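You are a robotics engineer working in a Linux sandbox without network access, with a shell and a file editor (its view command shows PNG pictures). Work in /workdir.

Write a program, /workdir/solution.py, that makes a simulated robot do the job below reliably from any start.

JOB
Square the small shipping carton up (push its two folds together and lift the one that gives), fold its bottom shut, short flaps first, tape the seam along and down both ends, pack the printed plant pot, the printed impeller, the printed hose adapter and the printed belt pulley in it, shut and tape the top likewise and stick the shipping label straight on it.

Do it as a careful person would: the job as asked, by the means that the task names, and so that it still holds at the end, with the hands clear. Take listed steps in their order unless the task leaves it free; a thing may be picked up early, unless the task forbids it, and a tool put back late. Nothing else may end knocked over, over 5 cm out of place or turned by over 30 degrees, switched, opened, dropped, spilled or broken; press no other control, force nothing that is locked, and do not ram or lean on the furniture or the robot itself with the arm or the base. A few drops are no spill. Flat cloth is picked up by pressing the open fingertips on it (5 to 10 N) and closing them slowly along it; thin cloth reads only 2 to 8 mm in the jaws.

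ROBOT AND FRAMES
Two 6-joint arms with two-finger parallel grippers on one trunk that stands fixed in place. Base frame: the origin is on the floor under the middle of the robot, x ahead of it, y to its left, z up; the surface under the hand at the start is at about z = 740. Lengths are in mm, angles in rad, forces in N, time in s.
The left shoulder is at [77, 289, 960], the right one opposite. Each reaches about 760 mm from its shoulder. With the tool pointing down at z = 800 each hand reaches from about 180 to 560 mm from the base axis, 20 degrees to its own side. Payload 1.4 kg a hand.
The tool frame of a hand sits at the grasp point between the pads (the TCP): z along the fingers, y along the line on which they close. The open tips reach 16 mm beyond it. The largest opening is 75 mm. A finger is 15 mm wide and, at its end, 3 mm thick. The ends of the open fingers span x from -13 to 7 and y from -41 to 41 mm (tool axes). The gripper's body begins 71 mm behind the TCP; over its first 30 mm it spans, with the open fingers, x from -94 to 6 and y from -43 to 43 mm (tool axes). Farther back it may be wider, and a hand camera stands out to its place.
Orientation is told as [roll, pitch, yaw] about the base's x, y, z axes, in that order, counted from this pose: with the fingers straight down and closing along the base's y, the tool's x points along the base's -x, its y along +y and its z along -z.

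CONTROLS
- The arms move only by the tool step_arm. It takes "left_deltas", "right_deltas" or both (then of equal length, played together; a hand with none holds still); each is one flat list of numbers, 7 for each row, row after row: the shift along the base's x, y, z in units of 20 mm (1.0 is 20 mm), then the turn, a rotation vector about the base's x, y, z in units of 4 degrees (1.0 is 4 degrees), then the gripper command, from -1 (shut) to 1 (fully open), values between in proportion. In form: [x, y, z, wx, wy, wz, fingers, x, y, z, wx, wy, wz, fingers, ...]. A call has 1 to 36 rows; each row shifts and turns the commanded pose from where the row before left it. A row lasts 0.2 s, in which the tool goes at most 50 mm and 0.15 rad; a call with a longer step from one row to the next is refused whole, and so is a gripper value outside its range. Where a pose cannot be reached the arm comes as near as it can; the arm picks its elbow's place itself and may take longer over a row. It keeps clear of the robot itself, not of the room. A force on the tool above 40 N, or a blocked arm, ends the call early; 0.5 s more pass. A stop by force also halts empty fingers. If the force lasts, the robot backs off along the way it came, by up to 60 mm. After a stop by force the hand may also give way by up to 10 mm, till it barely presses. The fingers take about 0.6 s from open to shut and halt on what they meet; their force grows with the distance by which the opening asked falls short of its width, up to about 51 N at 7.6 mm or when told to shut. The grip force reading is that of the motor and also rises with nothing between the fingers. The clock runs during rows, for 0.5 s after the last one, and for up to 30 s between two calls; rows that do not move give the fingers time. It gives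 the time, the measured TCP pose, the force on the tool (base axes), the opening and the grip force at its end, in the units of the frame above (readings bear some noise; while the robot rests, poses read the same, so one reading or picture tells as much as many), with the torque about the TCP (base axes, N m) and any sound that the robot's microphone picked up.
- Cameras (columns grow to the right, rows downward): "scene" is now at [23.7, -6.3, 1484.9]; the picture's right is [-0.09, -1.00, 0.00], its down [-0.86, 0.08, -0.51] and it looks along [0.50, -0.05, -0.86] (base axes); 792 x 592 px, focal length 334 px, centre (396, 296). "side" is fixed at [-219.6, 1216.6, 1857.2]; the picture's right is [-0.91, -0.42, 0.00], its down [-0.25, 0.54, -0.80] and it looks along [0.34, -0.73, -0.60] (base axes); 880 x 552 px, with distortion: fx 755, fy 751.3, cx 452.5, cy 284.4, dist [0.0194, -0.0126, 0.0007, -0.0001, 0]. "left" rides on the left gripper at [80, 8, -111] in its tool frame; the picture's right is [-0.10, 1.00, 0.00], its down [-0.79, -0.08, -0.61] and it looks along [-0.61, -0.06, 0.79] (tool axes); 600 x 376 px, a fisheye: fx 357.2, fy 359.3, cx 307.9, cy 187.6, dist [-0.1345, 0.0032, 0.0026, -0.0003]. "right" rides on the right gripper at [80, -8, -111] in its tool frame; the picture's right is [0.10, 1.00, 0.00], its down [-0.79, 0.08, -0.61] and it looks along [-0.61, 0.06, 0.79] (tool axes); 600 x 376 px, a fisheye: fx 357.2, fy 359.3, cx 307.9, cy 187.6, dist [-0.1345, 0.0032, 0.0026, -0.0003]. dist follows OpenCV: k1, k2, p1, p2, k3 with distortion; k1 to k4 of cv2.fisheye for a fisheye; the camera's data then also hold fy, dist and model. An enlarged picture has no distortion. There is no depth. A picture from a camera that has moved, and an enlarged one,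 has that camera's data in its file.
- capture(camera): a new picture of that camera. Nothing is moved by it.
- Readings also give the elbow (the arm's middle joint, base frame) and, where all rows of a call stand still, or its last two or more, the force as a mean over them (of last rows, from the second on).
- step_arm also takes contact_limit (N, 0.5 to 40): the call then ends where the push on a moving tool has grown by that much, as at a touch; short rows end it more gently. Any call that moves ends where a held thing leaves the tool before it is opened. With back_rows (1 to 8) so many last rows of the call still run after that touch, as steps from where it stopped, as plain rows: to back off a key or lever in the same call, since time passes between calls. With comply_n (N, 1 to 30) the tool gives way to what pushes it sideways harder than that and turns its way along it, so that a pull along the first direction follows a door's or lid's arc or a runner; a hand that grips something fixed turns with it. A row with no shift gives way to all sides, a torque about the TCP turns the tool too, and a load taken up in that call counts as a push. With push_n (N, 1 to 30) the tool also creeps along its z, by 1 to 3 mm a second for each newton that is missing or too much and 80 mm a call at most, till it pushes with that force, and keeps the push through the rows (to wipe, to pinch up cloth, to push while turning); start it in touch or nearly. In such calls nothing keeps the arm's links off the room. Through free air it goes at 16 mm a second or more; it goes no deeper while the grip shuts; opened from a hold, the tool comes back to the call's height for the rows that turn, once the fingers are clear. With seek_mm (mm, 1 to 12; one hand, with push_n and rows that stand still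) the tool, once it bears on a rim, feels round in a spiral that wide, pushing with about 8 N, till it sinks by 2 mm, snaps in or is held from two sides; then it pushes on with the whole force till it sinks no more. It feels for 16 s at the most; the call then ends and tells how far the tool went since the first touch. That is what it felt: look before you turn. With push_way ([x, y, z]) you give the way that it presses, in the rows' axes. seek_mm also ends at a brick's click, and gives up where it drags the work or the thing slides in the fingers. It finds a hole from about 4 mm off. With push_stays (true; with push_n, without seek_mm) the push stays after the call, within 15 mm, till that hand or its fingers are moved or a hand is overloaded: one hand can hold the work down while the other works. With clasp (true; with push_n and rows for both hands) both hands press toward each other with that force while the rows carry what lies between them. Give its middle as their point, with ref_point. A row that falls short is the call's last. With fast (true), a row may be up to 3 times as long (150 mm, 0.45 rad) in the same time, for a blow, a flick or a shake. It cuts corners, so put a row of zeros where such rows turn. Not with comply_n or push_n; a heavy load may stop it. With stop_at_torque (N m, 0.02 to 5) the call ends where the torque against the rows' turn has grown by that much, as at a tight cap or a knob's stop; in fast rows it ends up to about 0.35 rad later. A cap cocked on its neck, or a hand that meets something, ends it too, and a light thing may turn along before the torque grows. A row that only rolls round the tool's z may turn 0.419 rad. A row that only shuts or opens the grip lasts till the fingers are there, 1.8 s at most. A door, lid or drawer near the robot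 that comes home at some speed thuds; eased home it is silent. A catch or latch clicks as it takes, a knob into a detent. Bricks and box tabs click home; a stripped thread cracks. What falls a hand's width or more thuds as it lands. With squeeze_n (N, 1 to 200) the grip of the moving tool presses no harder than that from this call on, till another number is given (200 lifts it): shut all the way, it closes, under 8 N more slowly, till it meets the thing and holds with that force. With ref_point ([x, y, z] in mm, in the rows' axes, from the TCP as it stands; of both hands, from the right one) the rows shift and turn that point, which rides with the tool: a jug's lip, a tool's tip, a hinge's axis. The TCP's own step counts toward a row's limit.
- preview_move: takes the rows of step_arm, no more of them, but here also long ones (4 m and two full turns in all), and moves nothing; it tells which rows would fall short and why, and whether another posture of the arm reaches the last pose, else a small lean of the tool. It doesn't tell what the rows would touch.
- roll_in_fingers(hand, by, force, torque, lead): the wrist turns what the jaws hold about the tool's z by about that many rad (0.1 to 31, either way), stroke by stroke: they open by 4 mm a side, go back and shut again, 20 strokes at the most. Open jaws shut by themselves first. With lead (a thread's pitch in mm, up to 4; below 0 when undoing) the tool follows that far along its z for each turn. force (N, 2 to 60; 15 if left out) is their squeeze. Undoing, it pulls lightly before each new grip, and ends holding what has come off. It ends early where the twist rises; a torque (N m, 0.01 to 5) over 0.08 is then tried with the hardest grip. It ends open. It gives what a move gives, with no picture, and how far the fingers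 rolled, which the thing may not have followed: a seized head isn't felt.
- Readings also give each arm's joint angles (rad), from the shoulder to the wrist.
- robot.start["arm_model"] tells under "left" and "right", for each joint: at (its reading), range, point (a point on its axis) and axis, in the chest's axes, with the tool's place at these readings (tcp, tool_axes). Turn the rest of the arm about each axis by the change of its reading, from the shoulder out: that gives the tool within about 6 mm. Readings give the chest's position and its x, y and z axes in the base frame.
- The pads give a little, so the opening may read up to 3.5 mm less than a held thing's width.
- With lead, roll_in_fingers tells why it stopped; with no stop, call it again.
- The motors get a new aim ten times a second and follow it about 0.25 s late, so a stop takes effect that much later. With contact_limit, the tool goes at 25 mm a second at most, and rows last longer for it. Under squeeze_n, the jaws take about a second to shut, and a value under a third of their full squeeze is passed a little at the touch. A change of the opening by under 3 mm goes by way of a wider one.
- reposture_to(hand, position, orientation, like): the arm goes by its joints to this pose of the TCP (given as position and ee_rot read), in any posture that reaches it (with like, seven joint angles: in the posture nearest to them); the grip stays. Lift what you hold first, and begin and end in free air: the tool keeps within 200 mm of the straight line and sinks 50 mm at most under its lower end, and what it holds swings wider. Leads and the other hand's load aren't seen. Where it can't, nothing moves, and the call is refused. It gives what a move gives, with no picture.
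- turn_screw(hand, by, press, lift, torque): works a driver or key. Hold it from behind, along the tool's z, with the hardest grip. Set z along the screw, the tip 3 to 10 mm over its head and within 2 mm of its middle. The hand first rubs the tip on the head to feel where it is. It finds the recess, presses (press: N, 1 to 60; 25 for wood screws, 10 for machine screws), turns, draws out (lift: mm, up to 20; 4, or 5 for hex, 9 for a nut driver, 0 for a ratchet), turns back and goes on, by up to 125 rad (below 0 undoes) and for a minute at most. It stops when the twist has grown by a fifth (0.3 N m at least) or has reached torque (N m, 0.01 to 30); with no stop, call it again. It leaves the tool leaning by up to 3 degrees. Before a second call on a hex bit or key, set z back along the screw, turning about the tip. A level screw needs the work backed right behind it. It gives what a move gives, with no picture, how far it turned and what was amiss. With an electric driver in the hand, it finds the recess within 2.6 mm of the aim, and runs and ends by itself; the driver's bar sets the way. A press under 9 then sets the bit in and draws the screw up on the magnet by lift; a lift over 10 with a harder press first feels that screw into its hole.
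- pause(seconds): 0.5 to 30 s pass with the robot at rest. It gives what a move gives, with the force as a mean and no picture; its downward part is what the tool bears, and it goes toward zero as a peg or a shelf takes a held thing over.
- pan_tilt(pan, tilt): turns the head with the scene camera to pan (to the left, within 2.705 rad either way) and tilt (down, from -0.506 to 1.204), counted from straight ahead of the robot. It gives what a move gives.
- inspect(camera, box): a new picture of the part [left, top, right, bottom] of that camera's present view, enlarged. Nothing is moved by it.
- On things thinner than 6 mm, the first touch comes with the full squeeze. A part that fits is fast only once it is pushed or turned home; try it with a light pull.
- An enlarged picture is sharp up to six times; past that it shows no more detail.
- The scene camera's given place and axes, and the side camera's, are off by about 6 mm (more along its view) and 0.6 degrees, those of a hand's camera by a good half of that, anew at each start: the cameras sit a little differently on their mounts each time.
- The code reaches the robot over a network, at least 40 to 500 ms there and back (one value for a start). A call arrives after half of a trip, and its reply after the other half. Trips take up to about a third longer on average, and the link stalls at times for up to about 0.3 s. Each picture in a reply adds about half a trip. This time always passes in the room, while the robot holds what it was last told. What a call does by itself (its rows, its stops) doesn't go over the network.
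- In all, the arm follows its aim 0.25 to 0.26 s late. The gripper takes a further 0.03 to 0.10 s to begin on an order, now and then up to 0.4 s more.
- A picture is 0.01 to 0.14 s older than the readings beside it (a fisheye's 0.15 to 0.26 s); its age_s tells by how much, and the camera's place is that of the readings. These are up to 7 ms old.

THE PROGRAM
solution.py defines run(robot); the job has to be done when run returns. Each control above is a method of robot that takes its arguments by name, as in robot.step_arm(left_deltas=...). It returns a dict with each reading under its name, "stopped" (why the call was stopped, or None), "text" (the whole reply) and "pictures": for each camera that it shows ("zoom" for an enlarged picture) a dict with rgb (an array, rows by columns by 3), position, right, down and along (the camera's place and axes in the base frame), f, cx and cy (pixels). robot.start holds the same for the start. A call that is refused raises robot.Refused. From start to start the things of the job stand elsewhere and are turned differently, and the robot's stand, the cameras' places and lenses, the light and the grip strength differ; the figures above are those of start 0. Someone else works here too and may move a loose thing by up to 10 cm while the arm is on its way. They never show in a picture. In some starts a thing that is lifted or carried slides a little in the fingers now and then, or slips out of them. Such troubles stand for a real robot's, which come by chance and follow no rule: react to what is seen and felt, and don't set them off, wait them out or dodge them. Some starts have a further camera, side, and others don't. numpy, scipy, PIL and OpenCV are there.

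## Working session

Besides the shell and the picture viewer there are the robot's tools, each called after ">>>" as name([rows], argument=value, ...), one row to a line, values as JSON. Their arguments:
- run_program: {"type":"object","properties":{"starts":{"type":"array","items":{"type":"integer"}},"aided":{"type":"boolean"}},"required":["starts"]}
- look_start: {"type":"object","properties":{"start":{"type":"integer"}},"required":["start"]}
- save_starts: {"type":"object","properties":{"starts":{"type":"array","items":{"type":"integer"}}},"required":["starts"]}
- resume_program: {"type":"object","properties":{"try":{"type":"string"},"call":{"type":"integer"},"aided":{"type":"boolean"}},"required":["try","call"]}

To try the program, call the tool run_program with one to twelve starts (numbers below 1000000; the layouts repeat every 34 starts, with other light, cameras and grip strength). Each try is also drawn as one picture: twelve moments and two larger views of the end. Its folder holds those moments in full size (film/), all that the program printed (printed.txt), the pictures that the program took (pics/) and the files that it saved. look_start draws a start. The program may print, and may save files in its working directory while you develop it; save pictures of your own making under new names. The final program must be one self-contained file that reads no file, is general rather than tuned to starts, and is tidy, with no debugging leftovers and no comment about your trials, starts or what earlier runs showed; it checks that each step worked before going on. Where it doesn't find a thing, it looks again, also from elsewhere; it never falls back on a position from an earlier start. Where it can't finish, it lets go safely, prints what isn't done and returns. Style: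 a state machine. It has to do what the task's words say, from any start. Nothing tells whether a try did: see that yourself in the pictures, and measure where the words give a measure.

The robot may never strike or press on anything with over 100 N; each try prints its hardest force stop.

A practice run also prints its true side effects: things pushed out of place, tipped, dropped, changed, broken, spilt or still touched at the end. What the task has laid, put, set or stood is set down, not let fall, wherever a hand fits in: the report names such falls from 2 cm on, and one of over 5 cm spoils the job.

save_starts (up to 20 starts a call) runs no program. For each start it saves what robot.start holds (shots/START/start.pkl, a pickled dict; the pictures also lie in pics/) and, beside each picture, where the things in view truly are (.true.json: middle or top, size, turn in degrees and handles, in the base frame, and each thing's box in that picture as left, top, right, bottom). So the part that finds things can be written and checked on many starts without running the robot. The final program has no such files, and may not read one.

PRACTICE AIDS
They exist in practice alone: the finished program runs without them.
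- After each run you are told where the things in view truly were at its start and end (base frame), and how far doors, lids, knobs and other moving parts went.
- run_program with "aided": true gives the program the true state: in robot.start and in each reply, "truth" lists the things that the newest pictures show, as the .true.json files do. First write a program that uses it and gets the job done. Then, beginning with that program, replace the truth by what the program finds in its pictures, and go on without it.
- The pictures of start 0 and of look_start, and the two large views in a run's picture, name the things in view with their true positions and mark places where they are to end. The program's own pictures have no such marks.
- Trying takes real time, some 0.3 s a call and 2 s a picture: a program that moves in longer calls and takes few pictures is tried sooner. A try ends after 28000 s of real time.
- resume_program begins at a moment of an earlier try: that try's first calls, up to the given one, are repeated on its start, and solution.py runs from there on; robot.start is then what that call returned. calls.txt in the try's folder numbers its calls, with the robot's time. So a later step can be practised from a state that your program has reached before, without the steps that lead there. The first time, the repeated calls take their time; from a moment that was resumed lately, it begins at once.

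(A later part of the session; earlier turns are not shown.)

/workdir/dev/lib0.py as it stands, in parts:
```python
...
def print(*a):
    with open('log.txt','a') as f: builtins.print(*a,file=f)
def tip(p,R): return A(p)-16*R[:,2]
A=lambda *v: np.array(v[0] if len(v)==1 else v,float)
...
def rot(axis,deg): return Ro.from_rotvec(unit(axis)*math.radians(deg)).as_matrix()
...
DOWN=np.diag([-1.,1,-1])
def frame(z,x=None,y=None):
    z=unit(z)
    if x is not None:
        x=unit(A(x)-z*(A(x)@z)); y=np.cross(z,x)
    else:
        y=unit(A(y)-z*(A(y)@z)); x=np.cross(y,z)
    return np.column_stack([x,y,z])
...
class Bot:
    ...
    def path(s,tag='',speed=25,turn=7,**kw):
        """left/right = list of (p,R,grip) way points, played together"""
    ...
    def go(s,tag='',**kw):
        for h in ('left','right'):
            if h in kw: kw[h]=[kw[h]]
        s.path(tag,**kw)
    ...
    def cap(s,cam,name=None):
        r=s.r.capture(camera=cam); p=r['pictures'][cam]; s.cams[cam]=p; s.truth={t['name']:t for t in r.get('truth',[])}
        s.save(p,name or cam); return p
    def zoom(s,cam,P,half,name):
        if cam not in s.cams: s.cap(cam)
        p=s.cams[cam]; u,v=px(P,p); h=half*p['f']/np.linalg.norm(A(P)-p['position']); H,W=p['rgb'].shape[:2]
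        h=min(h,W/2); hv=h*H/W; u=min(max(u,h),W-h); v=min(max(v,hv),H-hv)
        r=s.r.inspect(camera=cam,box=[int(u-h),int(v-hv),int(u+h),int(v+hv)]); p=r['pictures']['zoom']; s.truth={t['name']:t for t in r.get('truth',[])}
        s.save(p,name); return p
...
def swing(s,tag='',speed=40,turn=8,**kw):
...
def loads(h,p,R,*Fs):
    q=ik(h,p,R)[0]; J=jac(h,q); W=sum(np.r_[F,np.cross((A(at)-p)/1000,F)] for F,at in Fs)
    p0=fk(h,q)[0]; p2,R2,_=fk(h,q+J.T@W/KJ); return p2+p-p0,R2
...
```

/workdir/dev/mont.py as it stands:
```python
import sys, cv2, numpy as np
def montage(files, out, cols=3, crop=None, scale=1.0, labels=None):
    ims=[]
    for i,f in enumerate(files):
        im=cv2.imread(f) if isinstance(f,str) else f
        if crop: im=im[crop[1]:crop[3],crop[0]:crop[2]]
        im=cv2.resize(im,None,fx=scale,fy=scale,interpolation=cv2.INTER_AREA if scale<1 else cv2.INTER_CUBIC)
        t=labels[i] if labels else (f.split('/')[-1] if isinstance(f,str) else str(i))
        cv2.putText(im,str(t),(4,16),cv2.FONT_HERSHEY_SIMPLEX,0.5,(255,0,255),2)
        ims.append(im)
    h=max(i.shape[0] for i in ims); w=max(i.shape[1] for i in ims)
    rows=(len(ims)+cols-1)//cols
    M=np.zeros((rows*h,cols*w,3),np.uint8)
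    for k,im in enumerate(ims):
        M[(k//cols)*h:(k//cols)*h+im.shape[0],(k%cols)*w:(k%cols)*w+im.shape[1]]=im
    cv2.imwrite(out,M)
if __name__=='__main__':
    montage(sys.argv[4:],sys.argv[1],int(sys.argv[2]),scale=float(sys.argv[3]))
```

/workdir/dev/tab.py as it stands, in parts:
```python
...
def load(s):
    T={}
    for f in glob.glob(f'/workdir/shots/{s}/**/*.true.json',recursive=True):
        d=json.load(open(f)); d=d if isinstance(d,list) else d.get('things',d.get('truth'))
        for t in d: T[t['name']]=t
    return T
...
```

```bash
cd /workdir && python3 dev/mont.py view/a.png 2 1 runs/035_start28/07_feed.png runs/035_start13/07_feed.png runs/035_start25/07_feed.png runs/035_start9/06_gun.png; python3 - <<'EOF'
import json
T=json.load(open('runs/035_start28/truth.json'))
for k in T:
    if 'label' in k or 'gun' in k or 'printed' in k: print(T[k])
EOF
```

```text
{'name': 'printed plant pot', 'centre': [390.0, 374.0, 764.0], 'size': [52.0, 52.0, 48.0], 'yaw': 134.0, 'tilt': 0, 'foot_top_z': [740.0, 788.0]}
{'name': 'printed impeller', 'centre': [305.0, 277.0, 753.0], 'size': [54.0, 54.0, 26.0], 'yaw': -26.0, 'tilt': 0, 'foot_top_z': [740.0, 766.0]}
{'name': 'printed hose adapter', 'centre': [370.0, -257.0, 759.0], 'size': [50.0, 50.0, 38.0], 'yaw': 81.0, 'tilt': 0, 'foot_top_z': [740.0, 778.0]}
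{'name': 'printed belt pulley', 'centre': [317.0, -397.0, 751.0], 'size': [46.0, 46.0, 22.0], 'yaw': -46.0, 'tilt': 0, 'foot_top_z': [740.0, 762.0]}
{'name': 'shipping label', 'centre': [544.0, 269.0, 815.0], 'size': [76.0, 114.0, 0.0], 'yaw': -9.0, 'tilt': 0, 'foot_top_z': [814.0, 816.0]}
{'name': 'red tape gun', 'centre': [531.0, -402.0, 769.0], 'size': [307.0, 125.0, 58.0], 'yaw': 6.0, 'tilt': 0, 'foot_top_z': [740.0, 798.0], 'handles': [[440.0, -428.0, 769.0]]}
{'name': 'label feeder', 'centre': [548.0, 294.0, 777.0], 'size': [120.0, 118.0, 75.0], 'yaw': -9.0, 'tilt': 0, 'foot_top_z': [740.0, 815.0]}
```

View /workdir/view/a.png

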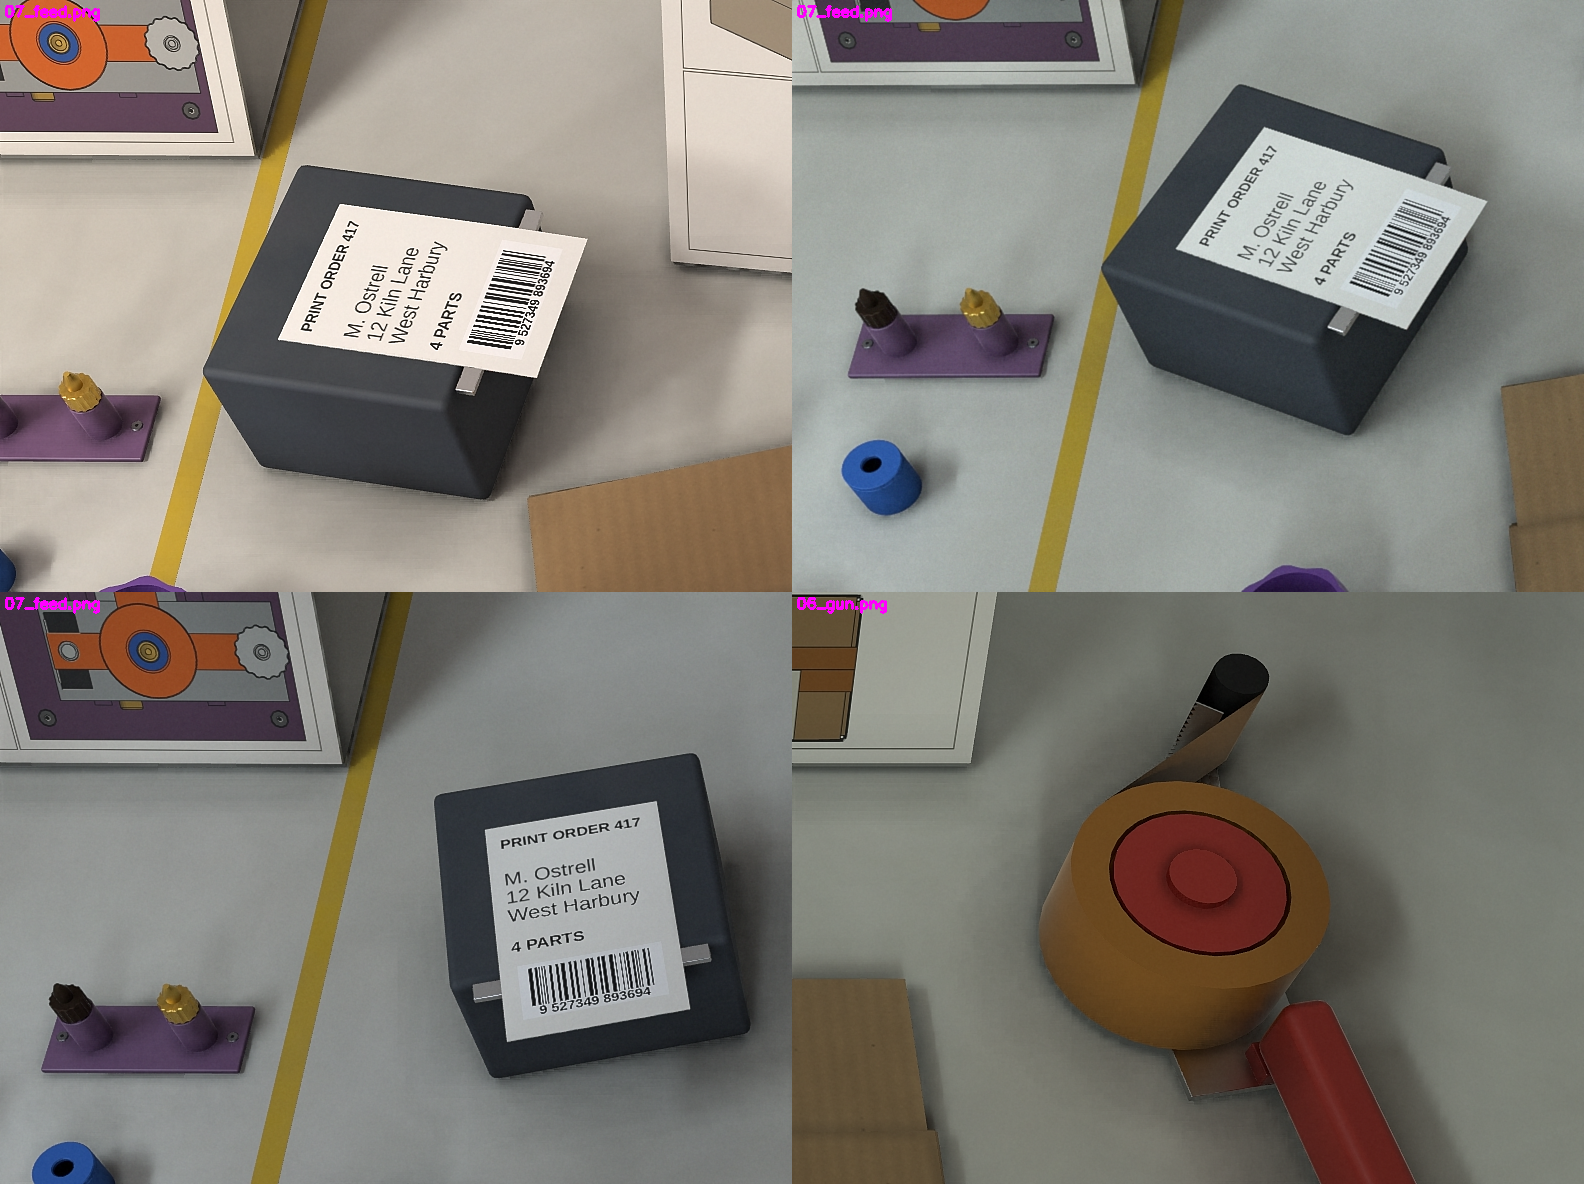

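```bash
cd /workdir && cat > dev/l1.py <<'EOF'
def run(robot):
    b=Bot(robot)
    b.swing('park',left=(A(250,380,1000),DOWN,-.2),right=(A(250,-300,1000),DOWN,-1))
    robot.pan_tilt(pan=0.2,tilt=1.0)
    b.zoom('scene',A(560,280,800),200,'z'); T=b.truth.get('shipping label',dict(centre=[567,278,815],yaw=-43)); print(T)
    c=A(T['centre']); e=rot(Z,T['yaw'])@-Y; E=c+57*e
    def hand(P,d,tilt,g=None):
        z=math.cos(math.radians(tilt))*d-math.sin(math.radians(tilt))*Z; R=frame(z,x=np.cross(Z,d)); return tip(P,R),R,g
    def lk(P,h=130):
        b.zoom('scene',P,h,'z'); print('   ',b.truth.get('shipping label')); b.zoom('side',P,h,'s')
    b.swing('pre',left=hand(E+60*e+90*Z,-e,10,-.3))
    b.go('pre',left=hand(E+30*e,-e,10)); b.cap('left')
    b.go('in',left=hand(E-13*e,-e,10),speed=8); b.cap('left')
    b.go('grip',left=(None,None,-1)); b.cap('left'); lk(E)
    b.go('pull',left=hand(E+5*e+8*Z,-e,10),speed=5); lk(E)
    b.go('pull',left=hand(E+50*e+30*Z,-e,10),speed=5); lk(E)
    b.go('pull',left=hand(E+110*e+70*Z,-e,10),speed=8); lk(E+60*e+50*Z); b.cap('left')
    d=rot(Z,5)@X; P=A(375,60,753)
    b.go('over',left=hand(P+130*Z,d,35)); lk(P+100*Z+50*d); b.cap('left')
    b.go('down',left=hand(P+60*Z,d,35),speed=8); lk(P+50*d)
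    b.go('down',left=hand(P+25*Z,d,35),speed=5); lk(P+50*d); b.cap('left')
    b.go('down',left=hand(P+6*Z,d,35),speed=5); lk(P+50*d); b.cap('left')
EOF
./mk l1
```

```text
None
22:13:04
{'centre': [567, 278, 815], 'yaw': -43}
#4 [5] pre 
    None
#13 [11] pull 
    None
#16 [14] pull 
    None
#19 [17] pull 
    None
#23 [19] over 
    None
#27 [21] down 
    None
#30 [24] down 
    None
#34 [25] down 
    None

last: #34 [25] down | l 362,59,768 e 0,0,0 r 0
```

>>> run_program(starts=[8], aided=true)

```text
start 8: the program ran to its end; ended at 38 s after 37 calls; force stops 0; side effects: order label is still touched; picture: runs/036_start8/film.png
truly, at the start (base frame, mm): small shipping carton middle [424.0, -26.0, 742.0], turned -79.0 degrees; printed plant pot middle [364.0, 359.0, 764.0], turned -7.0 degrees; small shipping carton inside top [380.0, -34.0, 818.0], turned -79.0 degrees; printed impeller middle [611.0, 130.0, 753.0], turned 91.0 degrees; printed hose adapter middle [311.0, -262.0, 759.0], turned 70.0 degrees; printed belt pulley middle [319.0, -412.0, 751.0], turned -21.0 degrees; shipping label middle [567.0, 278.0, 815.0], turned -43.0 degrees; small shipping carton back bottom flap middle [365.0, -190.0, 751.0], turned to 0.0 degrees (shut 90.0, open 0.0); cooling duct middle [355.0, 482.0, 750.0], turned -90.0 degrees; steel thumb nut middle [350.0, 600.0, 749.0], turned -90.0 degrees; small shipping carton back wall middle [452.0, -173.0, 751.0], turned to 178.0 degrees (shut 90.0, open 0.0); silicone heater cover middle [440.0, 470.0, 751.0], turned -90.0 degrees; small shipping carton front bottom flap middle [337.0, -43.0, 742.0], turned to 0.0 degrees (shut 90.0, open 0.0); small shipping carton left bottom flap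 middle [334.0, -7.0, 748.0], turned to 0.0 degrees (shut 90.0, open 0.0); clogged nozzle middle [520.0, 484.0, 764.0], turned -90.0 degrees; small shipping carton back top flap middle [539.0, -157.0, 751.0], turned to 0.0 degrees (shut 90.0, open 0.0)
truly, at the end (base frame, mm): small shipping carton middle [429.0, -32.0, 742.0], turned -79.0 degrees; printed plant pot middle [364.0, 359.0, 764.0], turned -7.0 degrees; small shipping carton inside top [385.0, -40.0, 819.0], turned -79.0 degrees; printed impeller middle [611.0, 130.0, 753.0], turned 91.0 degrees; printed hose adapter middle [311.0, -262.0, 759.0], turned 70.0 degrees; printed belt pulley middle [319.0, -412.0, 751.0], turned -21.0 degrees; shipping label middle [421.0, 72.0, 759.0], turned -84.0 degrees; small shipping carton left wall middle [422.0, 3.0, 748.0], turned to 2.0 degrees (shut 90.0, open 0.0); small shipping carton left bottom flap middle [339.0, -13.0, 748.0], turned to 0.0 degrees (shut 90.0, open 0.0); small shipping carton front bottom flap middle [341.0, -48.0, 742.0], turned to 0.0 degrees (shut 90.0, open 0.0); small shipping carton left top flap middle [505.0, 19.0, 748.0], turned to 0.0 degrees (shut 90.0, open 0.0); small shipping carton front top flap middle [516.0, -15.0, 742.0], turned to 0.0 degrees (shut 90.0, open 0.0); small shipping carton back wall middle [457.0, -179.0, 751.0], turned to 178.0 degrees (shut 90.0, open 0.0); small shipping carton back bottom flap middle [369.0, -195.0, 751.0], turned to 0.0 degrees (shut 90.0, open 0.0); small shipping carton back top flap middle [544.0, -162.0, 751.0], turned to 0.0 degrees (shut 90.0, open 0.0); label feeder middle [585.0, 297.0, 777.0], turned -43.0 degrees
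truly, parts that move: small shipping carton back bottom flap turns from 90 (shut) to 0 (open) degrees: 0 at the start, 0 to 0 on the way, 0 at the end; small shipping carton back wall turns from 90 (shut) to 0 (open) degrees: 178 at the start, 178 to 178 on the way, 178 at the end; small shipping carton front bottom flap turns from 90 (shut) to 0 (open) degrees: 0 at the start, 0 to 0 on the way, 0 at the end; small shipping carton left bottom flap turns from 90 (shut) to 0 (open) degrees: 0 at the start, 0 to 0 on the way, 0 at the end; small shipping carton back top flap turns from 90 (shut) to 0 (open) degrees: 0 at the start, 0 to 0 on the way, 0 at the end; small shipping carton left top flap turns from 90 (shut) to 0 (open) degrees: 0 at the start, 0 to 0 on the way, 0 at the end; small shipping carton left wall turns from 90 (shut) to 0 (open) degrees: 2 at the start, 2 to 2 on the way, 2 at the end; small shipping carton front top flap turns from 90 (shut) to 0 (open) degrees: 0 at the start, 0 to 0 on the way, 0 at the end
```

```bash
cd /workdir && ./lg 60; d=$(ls -d runs/* | tail -1); python3 dev/mont.py view/a.png 4 0.55 $(ls $d/[0-9]*.png | grep -v -e scene -e side | tail -n +2 | head -20)
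```

```text
runs/036_start8 22:15:20
#1 [2] park | l 252,382,1001 e 2,2,1 r 0,0,0 F 2,2,1 w30.4 | r 252,-299,999 e 2,1,-1 r 0,0,0 F 6,0,4 w0.0 
{'name': 'shipping label', 'centre': [567.0, 278.0, 815.0], 'size': [76.0, 114.0, 0.0], 'yaw': -43.0, 'tilt': 0, 'foot_top_z': [814.0, 816.0]}
#4 [8] pre | l 476,182,909 e 0,1,1 r 0,0,0 F 0,-2,2 w26.6 
#5 [9] pre | l 495,203,820 e -2,1,2 r 0,0,0 F -3,0,2 w26.6 
#7 [12] in | l 524,234,820 e -2,-1,2 r 0,0,0 F -3,0,3 w26.6 
#9 [13] grip | l 526,233,822 e -1,-1,5 r 0,-1,0 F -1,0,2 w0.3 
    {'name': 'shipping label', 'centre': [568.0, 278.0, 819.0], 'size': [76.0, 114.0, 0.0], 'yaw': -43.0, 'tilt': 0, 'foot_top_z': [815.0, 822.0]}
#13 [16] pull | l 516,222,823 e 2,0,-3 r 0,0,0 F 5,-2,-6 w0.3 
    {'name': 'shipping label', 'centre': [558.0, 270.0, 819.0], 'size': [76.0, 114.0, 0.0], 'yaw': -43.0, 'tilt': 0, 'foot_top_z': [815.0, 822.0]}
#16 [20] pull | l 482,190,843 e -1,2,-5 r 0,1,0 F 0,3,-3 w0.3 
    {'name': 'shipping label', 'centre': [522.0, 238.0, 829.0], 'size': [76.0, 114.0, 0.0], 'yaw': -43.0, 'tilt': 16, 'foot_top_z': [815.0, 843.0]}
#19 [23] pull | l 441,145,888 e -1,1,0 r -1,0,0 F -2,6,1 w0.3 
    {'name': 'shipping label', 'centre': [480.0, 191.0, 865.0], 'size': [76.0, 114.0, 0.0], 'yaw': -42.0, 'tilt': 26, 'foot_top_z': [843.0, 886.0]}
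#23 [27] over | l 362,60,891 e 0,1,-1 r 0,0,0 F 0,4,-2 w0.3 
    {'name': 'shipping label', 'centre': [405.0, 75.0, 847.0], 'size': [76.0, 114.0, 0.0], 'yaw': -84.0, 'tilt': 47, 'foot_top_z': [806.0, 888.0]}
#27 [30] down | l 362,58,825 e 0,-1,2 r 0,-1,0 F -1,2,3 w0.3 
    {'name': 'shipping label', 'centre': [409.0, 74.0, 785.0], 'size': [76.0, 114.0, 0.0], 'yaw': -84.0, 'tilt': 41, 'foot_top_z': [749.0, 822.0]}
#30 [34] down | l 361,59,788 e -1,0,1 r 0,-1,0 F -1,0,2 w0.3 
    {'name': 'shipping label', 'centre': [417.0, 75.0, 767.0], 'size': [76.0, 114.0, 0.0], 'yaw': -84.0, 'tilt': 18, 'foot_top_z': [748.0, 786.0]}
#34 [36] down | l 363,55,772 e 1,-4,4 r -2,-1,0 F -2,1,3 w0.3 
    {'name': 'shipping label', 'centre': [421.0, 72.0, 759.0], 'size': [76.0, 114.0, 0.0], 'yaw': -84.0, 'tilt': 1, 'foot_top_z': [747.0, 770.0]}
```

View /workdir/view/a.png

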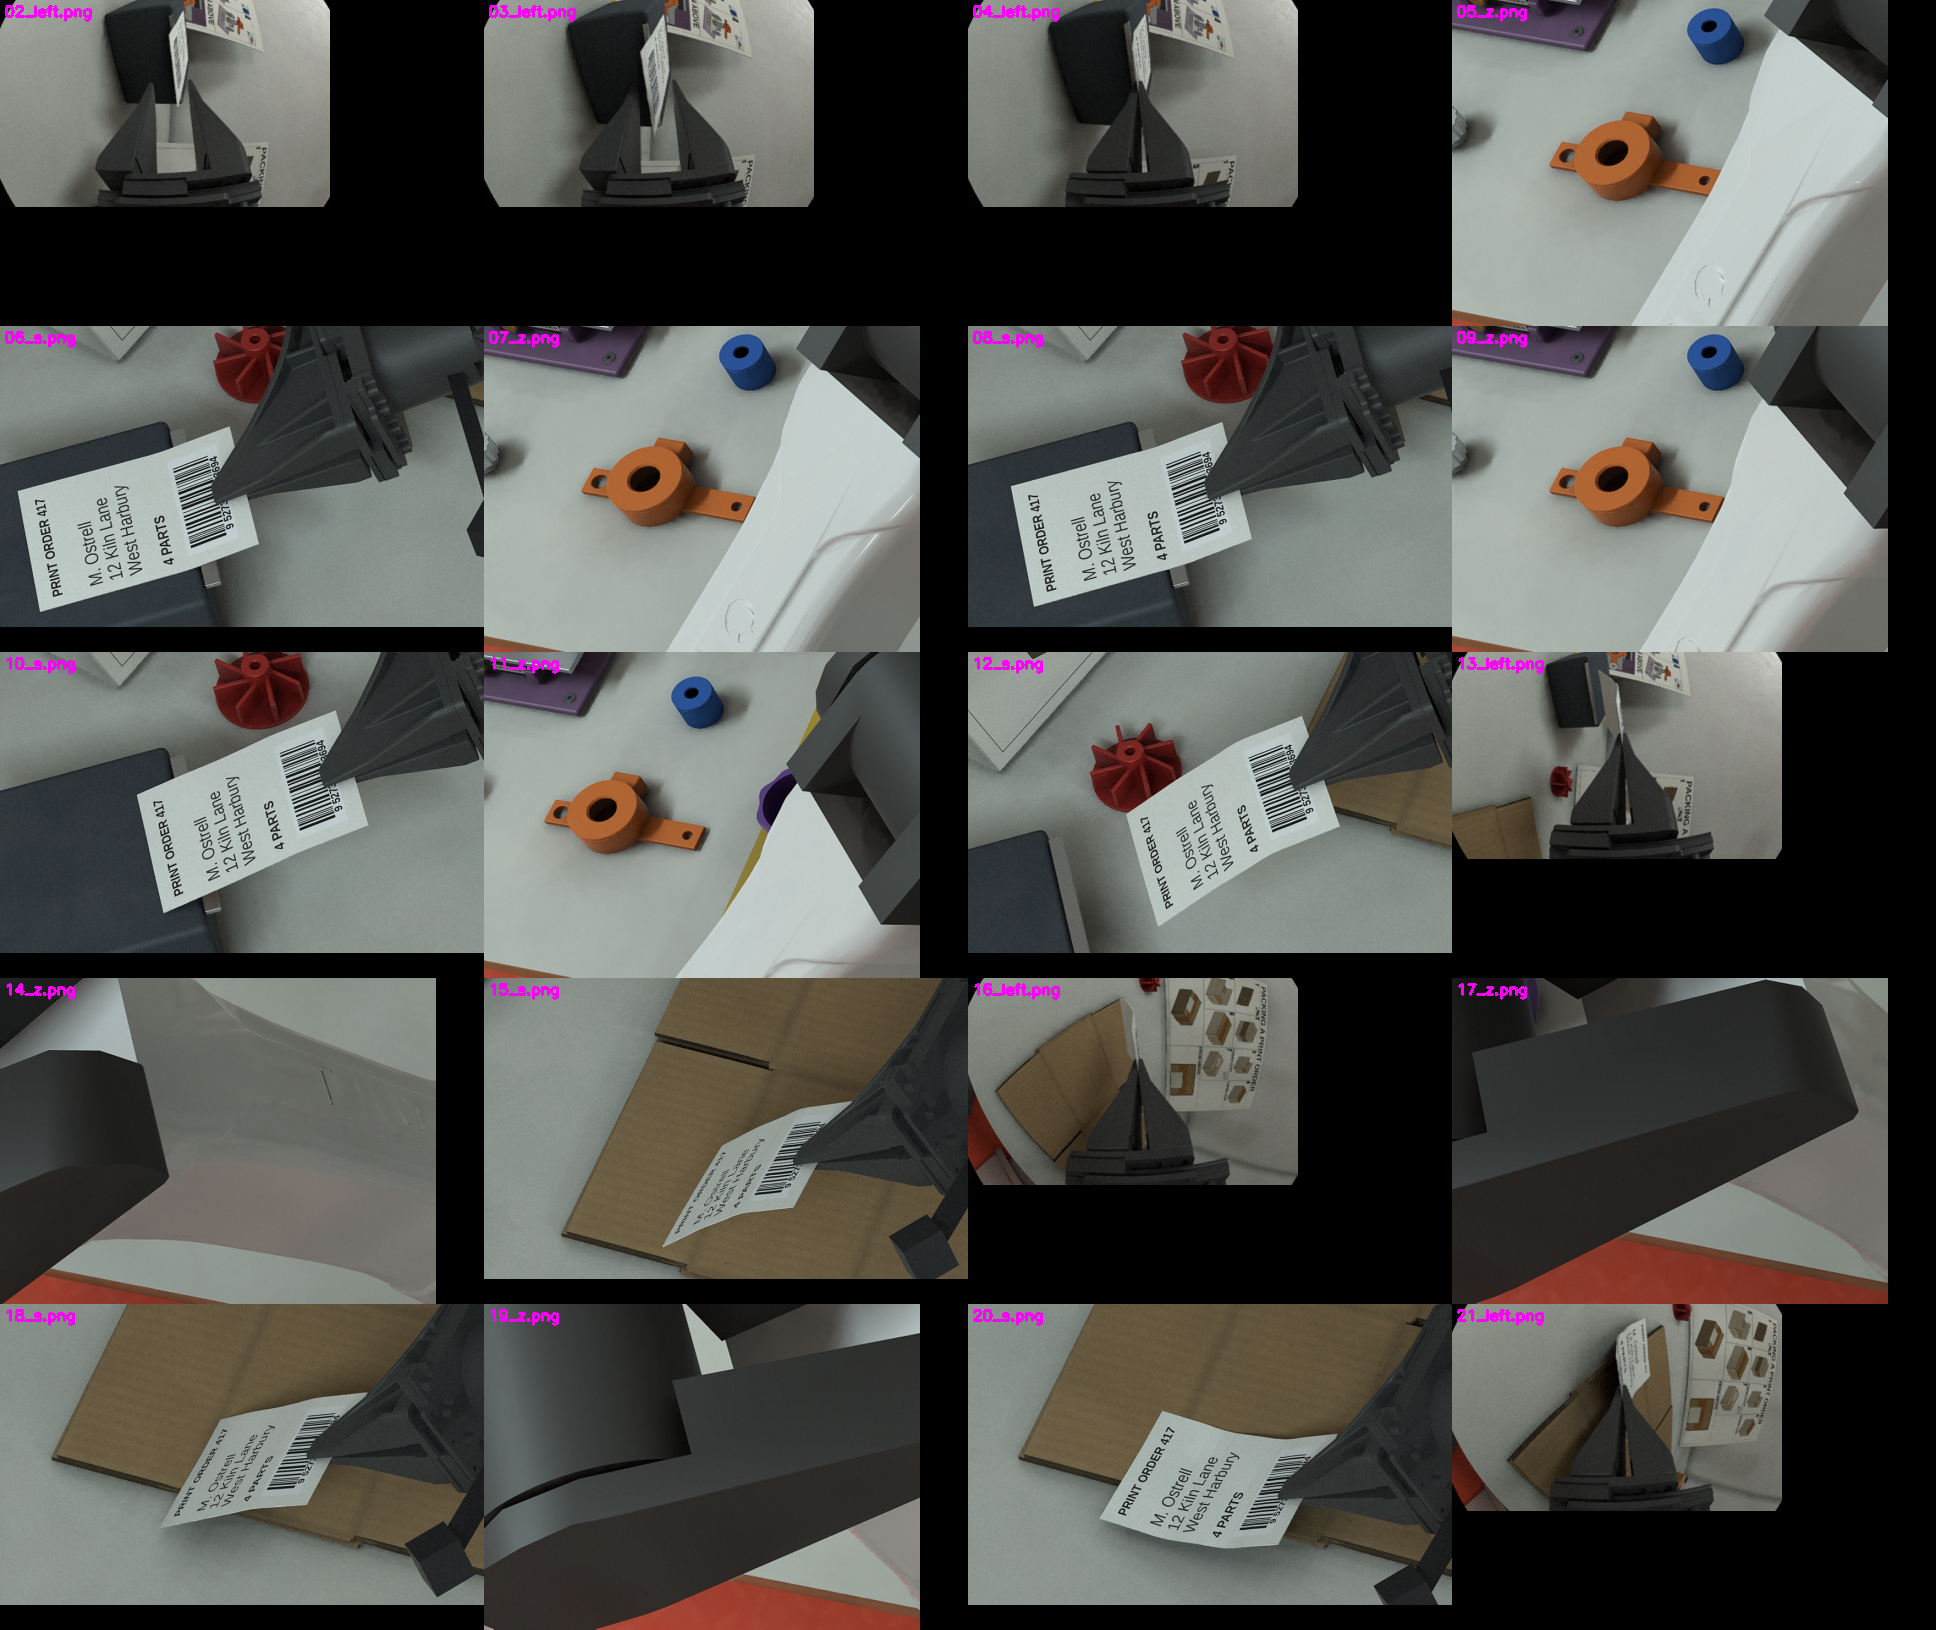

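```bash
cd /workdir && cat >> dev/l1.py <<'EOF'
    def lk(P,h=110):
        b.zoom('side',P,h,'s'); print('   ',b.truth.get('shipping label'))
    b.go('open',left=(None,None,-.8)); lk(P+50*d)
    b.go('back',left=hand(P+8*Z-12*d,d,35),speed=4); lk(P+50*d)
    b.go('back',left=hand(P+12*Z-35*d,d,35),speed=4); lk(P+50*d)
    b.go('up',left=hand(P+80*Z-60*d,d,35,-1),speed=8); lk(P+50*d)
    R=frame(A(.3,0,-1),x=-X)
    def press(Q,F): return loads('left',tip(Q,R),R,(-F*Z,Q))
    b.swing('over',left=press(A(455,60,830),0))
    for x in (455,420,385):
        b.path('press',left=[press(A(x,60,775),0),press(A(x,60,750),0),press(A(x,60,750),6)],speed=8); lk(P+50*d)
        b.path('up',left=[press(A(x,60,750),0),press(A(x,60,775),0)],speed=8)
    b.go('up',left=press(A(380,60,900),0)); lk(P+50*d)
EOF
./mk l1 036 37
```

```text
('036_start8',37)
22:15:44
==== live from call 37
    {'name': 'shipping label', 'centre': [421.0, 72.0, 759.0], 'size': [76.0, 114.0, 0.0], 'yaw': -84.0, 'tilt': 1, 'foot_top_z': [747.0, 770.0]}
#40 [39] back 
    {'name': 'shipping label', 'centre': [421.0, 72.0, 759.0], 'size': [76.0, 114.0, 0.0], 'yaw': -84.0, 'tilt': 1, 'foot_top_z': [747.0, 770.0]}
#42 [41] back 
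    {'name': 'shipping label', 'centre': [421.0, 72.0, 759.0], 'size': [76.0, 114.0, 0.0], 'yaw': -84.0, 'tilt': 1, 'foot_top_z': [747.0, 770.0]}
#44 [43] up 
    {'name': 'shipping label', 'centre': [421.0, 72.0, 759.0], 'size': [76.0, 114.0, 0.0], 'yaw': -84.0, 'tilt': 1, 'foot_top_z': [747.0, 770.0]}
#46 [47] over 
    {'name': 'shipping label', 'centre': [421.0, 72.0, 759.0], 'size': [76.0, 114.0, 0.0], 'yaw': -84.0, 'tilt': 1, 'foot_top_z': [747.0, 770.0]}
#49 [53] up 
    {'name': 'shipping label', 'centre': [421.0, 72.0, 759.0], 'size': [76.0, 114.0, 0.0], 'yaw': -84.0, 'tilt': 1, 'foot_top_z': [747.0, 770.0]}
#52 [58] up 
    {'name': 'shipping label', 'centre': [421.0, 72.0, 759.0], 'size': [76.0, 114.0, 0.0], 'yaw': -84.0, 'tilt': 1, 'foot_top_z': [747.0, 770.0]}
#55 [63] up 
    {'name': 'shipping label', 'centre': [421.0, 72.0, 759.0], 'size': [76.0, 114.0, 0.0], 'yaw': -84.0, 'tilt': 1, 'foot_top_z': [747.0, 770.0]}

last: #56 [65] up | l 377,56,919 e 1,-4,4 r 1,
```

>>> resume_program(try="036_start8", call=37, aided=true)

```text
start 8: the program ran to its end; ended at 44 s after 5 calls; force stops 0; side effects: order label is still touched; picture: runs/037_start8/film.png
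truly, at the start (base frame, mm): small shipping carton middle [424.0, -26.0, 742.0], turned -79.0 degrees; printed plant pot middle [364.0, 359.0, 764.0], turned -7.0 degrees; small shipping carton inside top [380.0, -34.0, 818.0], turned -79.0 degrees; printed impeller middle [611.0, 130.0, 753.0], turned 91.0 degrees; printed hose adapter middle [311.0, -262.0, 759.0], turned 70.0 degrees; printed belt pulley middle [319.0, -412.0, 751.0], turned -21.0 degrees; shipping label middle [567.0, 278.0, 815.0], turned -43.0 degrees; small shipping carton back bottom flap middle [365.0, -190.0, 751.0], turned to 0.0 degrees (shut 90.0, open 0.0); cooling duct middle [355.0, 482.0, 750.0], turned -90.0 degrees; steel thumb nut middle [350.0, 600.0, 749.0], turned -90.0 degrees; small shipping carton back wall middle [452.0, -173.0, 751.0], turned to 178.0 degrees (shut 90.0, open 0.0); silicone heater cover middle [440.0, 470.0, 751.0], turned -90.0 degrees; small shipping carton front bottom flap middle [337.0, -43.0, 742.0], turned to 0.0 degrees (shut 90.0, open 0.0); small shipping carton left bottom flap middle [334.0, -7.0, 748.0], turned to 0.0 degrees (shut 90.0, open 0.0); clogged nozzle middle [520.0, 484.0, 764.0], turned -90.0 degrees; small shipping carton back top flap middle [539.0, -157.0, 751.0], turned to 0.0 degrees (shut 90.0, open 0.0)
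truly, at the end (base frame, mm): small shipping carton middle [410.0, -23.0, 742.0], turned -72.0 degrees; printed plant pot middle [364.0, 359.0, 764.0], turned -7.0 degrees; small shipping carton inside top [368.0, -36.0, 818.0], turned -72.0 degrees; printed impeller middle [611.0, 130.0, 753.0], turned 91.0 degrees; printed hose adapter middle [311.0, -262.0, 759.0], turned 70.0 degrees; printed belt pulley middle [319.0, -412.0, 751.0], turned -21.0 degrees; shipping label middle [389.0, 79.0, 757.0], turned -77.0 degrees; small shipping carton left wall middle [400.0, 11.0, 748.0], turned to 2.0 degrees (shut 90.0, open 0.0); small shipping carton left bottom flap middle [319.0, -15.0, 748.0], turned to 0.0 degrees (shut 90.0, open 0.0); small shipping carton front bottom flap middle [326.0, -50.0, 742.0], turned to 0.0 degrees (shut 90.0, open 0.0); small shipping carton left top flap middle [481.0, 36.0, 748.0], turned to 0.0 degrees (shut 90.0, open 0.0); small shipping carton front top flap middle [495.0, 4.0, 742.0], turned to 0.0 degrees (shut 90.0, open 0.0); small shipping carton back wall middle [456.0, -166.0, 751.0], turned to 178.0 degrees (shut 90.0, open 0.0); small shipping carton back bottom flap middle [372.0, -193.0, 751.0], turned to 0.0 degrees (shut 90.0, open 0.0); small shipping carton back top flap middle [541.0, -139.0, 751.0], turned to 0.0 degrees (shut 90.0, open 0.0); label feeder middle [585.0, 297.0, 777.0], turned -43.0 degrees
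truly, parts that move: small shipping carton back bottom flap turns from 90 (shut) to 0 (open) degrees: 0 at the start, 0 to 0 on the way, 0 at the end; small shipping carton back wall turns from 90 (shut) to 0 (open) degrees: 178 at the start, 178 to 178 on the way, 178 at the end; small shipping carton front bottom flap turns from 90 (shut) to 0 (open) degrees: 0 at the start, 0 to 0 on the way, 0 at the end; small shipping carton left bottom flap turns from 90 (shut) to 0 (open) degrees: 0 at the start, 0 to 0 on the way, 0 at the end; small shipping carton back top flap turns from 90 (shut) to 0 (open) degrees: 0 at the start, 0 to 0 on the way, 0 at the end; small shipping carton left top flap turns from 90 (shut) to 0 (open) degrees: 0 at the start, 0 to 0 on the way, 0 at the end; small shipping carton left wall turns from 90 (shut) to 0 (open) degrees: 2 at the start, 2 to 2 on the way, 2 at the end; small shipping carton front top flap turns from 90 (shut) to 0 (open) degrees: 0 at the start, 0 to 0 on the way, 0 at the end
```

```bash
cd /workdir && ./lg 60 | cut -c1-170; d=$(ls -d runs/* | tail -1); python3 dev/mont.py view/a.png 3 0.55 $(ls $d/[0-9]*.png | tail -9)
```

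```text
runs/037_start8 22:17:38
==== live from call 37
#38 [40] open | l 363,56,771 e 1,-3,3 r -1,-1,0 F 0,1,2 w6.6 
    {'name': 'shipping label', 'centre': [419.0, 73.0, 757.0], 'size': [76.0, 114.0, 0.0], 'yaw': -84.0, 'tilt': 2, 'foot_top_z': [746.0, 768.0]}
#40 [42] back | l 351,55,768 e 1,-3,-2 r 0,0,0 F 2,-1,-2 w6.6 
    {'name': 'shipping label', 'centre': [409.0, 76.0, 755.0], 'size': [76.0, 114.0, 0.0], 'yaw': -82.0, 'tilt': 2, 'foot_top_z': [746.0, 764.0]}
#42 [44] back | l 332,54,771 e 4,-2,-3 r 0,0,0 F 0,-1,-2 w6.6 
     ! left hand out of reach, approached as far as the arm can: row 6 (row 6: the arm would meet the robot's body; short by 3.0 mm and 0.0 rad)
ABORTED
```

View /workdir/view/a.png

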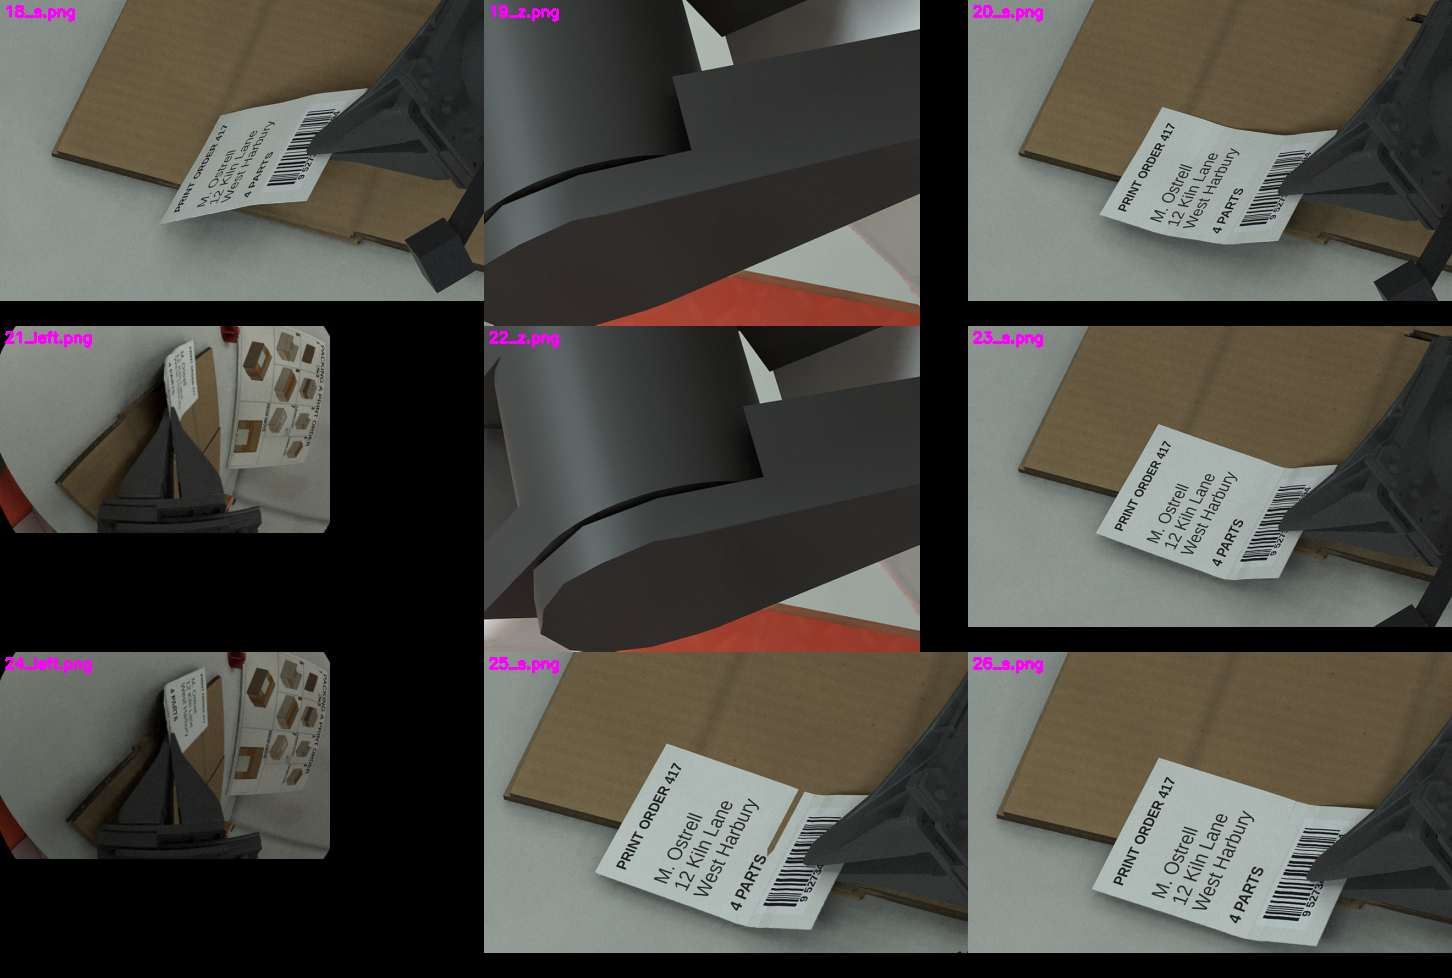

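```bash
cd /workdir && python3 - <<'EOF'
s=open('dev/l1.py').read()
i=s.index("    b.go('back',left=hand(P+12*Z-35*d")
s=s[:i]+'''    R=frame(A(.15,.55,-1),x=A(-.3,-1,0))
    def press(Q,F): return loads('right',tip(Q,R),R,(-F*Z,Q))
    b.swing('over',right=press(A(450,55,860),0))
    b.path('press',right=[press(A(450,55,775),0),press(A(450,55,750),0),press(A(450,55,750),8)],speed=8); lk(P+50*d)
    b.go('back',left=hand(P+20*Z-22*d,d,40),speed=4); lk(P+50*d)
    b.go('back',left=hand(P+35*Z-32*d,d,45),speed=4); lk(P+50*d)
    b.go('back',left=hand(P+55*Z-42*d,d,50),speed=4); lk(P+50*d)
    b.go('back',left=hand(P+90*Z-50*d,d,55),speed=4); lk(P+50*d)
    b.swing('park',left=(A(250,380,1000),DOWN,-.2)); lk(P+50*d)
    b.path('up',right=[press(A(450,55,750),0),press(A(450,55,785),0)],speed=8); lk(P+50*d)
    for x in (410,372):
        b.path('press',right=[press(A(x,55,785),0),press(A(x,55,750),0),press(A(x,55,750),6)],speed=8)
        b.path('up',right=[press(A(x,55,750),0),press(A(x,55,785),0)],speed=8); lk(P+50*d)
'''
open('dev/l1.py','w').write(s)
EOF
./mk l1 037 41 | grep -v shipping
```

```text
('037_start8',41)
22:18:02
==== live from call 41
#42 [45] over 
#45 [52] back 
#47 [53] back 
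#49 [55] back 
#51 [58] back 
   GAP (11, 14, 9, 1, 13)
#53 [61] park 
#55 [64] up 
#57 [68] press 
#60 [74] press 

last: #61 [77] up | r 371,48,799 e 1,0,0 r 0,0
```

>>> resume_program(try="037_start8", call=41, aided=true)

```text
start 8: the program ran to its end; ended at 83 s after 21 calls; force stops 0; side effects: none; picture: runs/038_start8/film.png
truly, at the start (base frame, mm): small shipping carton middle [424.0, -26.0, 742.0], turned -79.0 degrees; printed plant pot middle [364.0, 359.0, 764.0], turned -7.0 degrees; small shipping carton inside top [380.0, -34.0, 818.0], turned -79.0 degrees; printed impeller middle [611.0, 130.0, 753.0], turned 91.0 degrees; printed hose adapter middle [311.0, -262.0, 759.0], turned 70.0 degrees; printed belt pulley middle [319.0, -412.0, 751.0], turned -21.0 degrees; shipping label middle [567.0, 278.0, 815.0], turned -43.0 degrees; small shipping carton back bottom flap middle [365.0, -190.0, 751.0], turned to 0.0 degrees (shut 90.0, open 0.0); cooling duct middle [355.0, 482.0, 750.0], turned -90.0 degrees; steel thumb nut middle [350.0, 600.0, 749.0], turned -90.0 degrees; small shipping carton back wall middle [452.0, -173.0, 751.0], turned to 178.0 degrees (shut 90.0, open 0.0); silicone heater cover middle [440.0, 470.0, 751.0], turned -90.0 degrees; small shipping carton front bottom flap middle [337.0, -43.0, 742.0], turned to 0.0 degrees (shut 90.0, open 0.0); small shipping carton left bottom flap middle [334.0, -7.0, 748.0], turned to 0.0 degrees (shut 90.0, open 0.0); clogged nozzle middle [520.0, 484.0, 764.0], turned -90.0 degrees; small shipping carton back top flap middle [539.0, -157.0, 751.0], turned to 0.0 degrees (shut 90.0, open 0.0)
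truly, at the end (base frame, mm): small shipping carton middle [422.0, -27.0, 742.0], turned -77.0 degrees; printed plant pot middle [364.0, 359.0, 764.0], turned -7.0 degrees; small shipping carton inside top [379.0, -37.0, 818.0], turned -77.0 degrees; printed impeller middle [611.0, 130.0, 753.0], turned 91.0 degrees; printed hose adapter middle [311.0, -262.0, 759.0], turned 70.0 degrees; printed belt pulley middle [319.0, -412.0, 751.0], turned -21.0 degrees; shipping label middle [408.0, 75.0, 748.0], turned -82.0 degrees; small shipping carton left wall middle [414.0, 7.0, 748.0], turned to 2.0 degrees (shut 90.0, open 0.0); small shipping carton left bottom flap middle [332.0, -12.0, 748.0], turned to 0.0 degrees (shut 90.0, open 0.0); small shipping carton front bottom flap middle [336.0, -47.0, 742.0], turned to 0.0 degrees (shut 90.0, open 0.0); small shipping carton left top flap middle [497.0, 26.0, 748.0], turned to 0.1 degrees (shut 90.0, open 0.0); small shipping carton front top flap middle [509.0, -7.0, 742.0], turned to 0.1 degrees (shut 90.0, open 0.0); small shipping carton back wall middle [456.0, -173.0, 751.0], turned to 178.0 degrees (shut 90.0, open 0.0); small shipping carton back bottom flap middle [370.0, -193.0, 751.0], turned to 0.0 degrees (shut 90.0, open 0.0); small shipping carton back top flap middle [543.0, -153.0, 751.0], turned to 0.0 degrees (shut 90.0, open 0.0); cooling duct middle [355.0, 482.0, 750.0], turned -90.0 degrees
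truly, parts that move: small shipping carton back bottom flap turns from 90 (shut) to 0 (open) degrees: 0 at the start, 0 to 0 on the way, 0 at the end; small shipping carton back wall turns from 90 (shut) to 0 (open) degrees: 178 at the start, 178 to 178 on the way, 178 at the end; small shipping carton front bottom flap turns from 90 (shut) to 0 (open) degrees: 0 at the start, 0 to 0 on the way, 0 at the end; small shipping carton left bottom flap turns from 90 (shut) to 0 (open) degrees: 0 at the start, 0 to 0 on the way, 0 at the end; small shipping carton back top flap turns from 90 (shut) to 0 (open) degrees: 0 at the start, 0 to 0 on the way, 0 at the end; small shipping carton left wall turns from 90 (shut) to 0 (open) degrees: 2 at the start, 2 to 2 on the way, 2 at the end; small shipping carton left top flap turns from 90 (shut) to 0 (open) degrees: 0 at the start, 0 to 0.1 on the way, 0.1 at the end; small shipping carton front top flap turns from 90 (shut) to 0 (open) degrees: 0 at the start, 0 to 0.1 on the way, 0.1 at the end
```

```bash
cd /workdir && ./lg 60 | sed "s/'name': 'shipping label', //; s/'size': .76.0, 114.0, 0.0., //" | cut -c1-170; d=$(ls -d runs/* | tail -1); python3 dev/mont.py view/a.png 3 0.55 $(ls $d/[0-9]*.png | tail -9)
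```

```text
runs/038_start8 22:19:38
==== live from call 41
    {'centre': [409.0, 76.0, 755.0], 'yaw': -82.0, 'tilt': 2, 'foot_top_z': [746.0, 764.0]}
#42 [46] over | r 447,46,875 e -1,-1,1 r 0,0,0 F -10,-8,-2 w0.0 
#43 [52] press | r 449,47,769 e 26,25,41 r 6,-6,0 F 3,2,10 w0.0 
    {'centre': [409.0, 76.0, 755.0], 'yaw': -82.0, 'tilt': 2, 'foot_top_z': [746.0, 764.0]}
#45 [54] back | l 340,59,780 e -1,2,-3 r 1,0,0 F 1,2,0 w6.6 
    {'centre': [410.0, 76.0, 756.0], 'yaw': -82.0, 'tilt': 2, 'foot_top_z': [746.0, 767.0]}
#47 [56] back | l 332,58,796 e 0,2,-3 r 1,0,0 F 2,-4,-4 w6.6 
    {'centre': [408.0, 75.0, 747.0], 'yaw': -82.0, 'tilt': 2, 'foot_top_z': [745.0, 749.0]}
#49 [58] back | l 323,56,818 e 0,1,-2 r 0,0,0 F 2,-7,-3 w6.6 
    {'centre': [408.0, 75.0, 747.0], 'yaw': -82.0, 'tilt': 2, 'foot_top_z': [745.0, 749.0]}
#51 [61] back | l 315,55,854 e -1,0,-2 r 0,0,0 F 2,-3,-2 w6.6 
    {'centre': [408.0, 75.0, 747.0], 'yaw': -82.0, 'tilt': 2, 'foot_top_z': [745.0, 749.0]}
   GAP (16, 14, 9, 1, 13)
#53 [65] park | l 251,380,998 e 1,0,-2 r 0,0,0 F 3,0,0 w29.5 
    {'centre': [408.0, 75.0, 747.0], 'yaw': -82.0, 'tilt': 2, 'foot_top_z': [745.0, 749.0]}
#55 [69] up | r 447,46,794 e -1,-2,-5 r 0,1,0 F 0,0,-2 w0.0 
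    {'centre': [408.0, 75.0, 748.0], 'yaw': -82.0, 'tilt': 2, 'foot_top_z': [746.0, 750.0]}
#57 [73] press | r 409,47,770 e 18,19,30 r 5,-4,0 F 1,1,9 w0.0 
#58 [76] up | r 407,46,795 e -1,-2,-4 r 0,0,0 F 1,0,-1 w0.0 
    {'centre': [408.0, 75.0, 748.0], 'yaw': -82.0, 'tilt': 2, 'foot_top_z': [746.0, 750.0]}
#60 [80] press | r 371,47,770 e 17,20,28 r 5,-4,0 F 0,-2,8 w0.0 
#61 [83] up | r 369,45,795 e -1,-3,-4 r 0,0,0 F 5,5,-4 w0.0 
    {'centre': [408.0, 75.0, 748.0], 'yaw': -82.0, 'tilt': 2, 'foot_top_z': [746.0, 750.0]}
```

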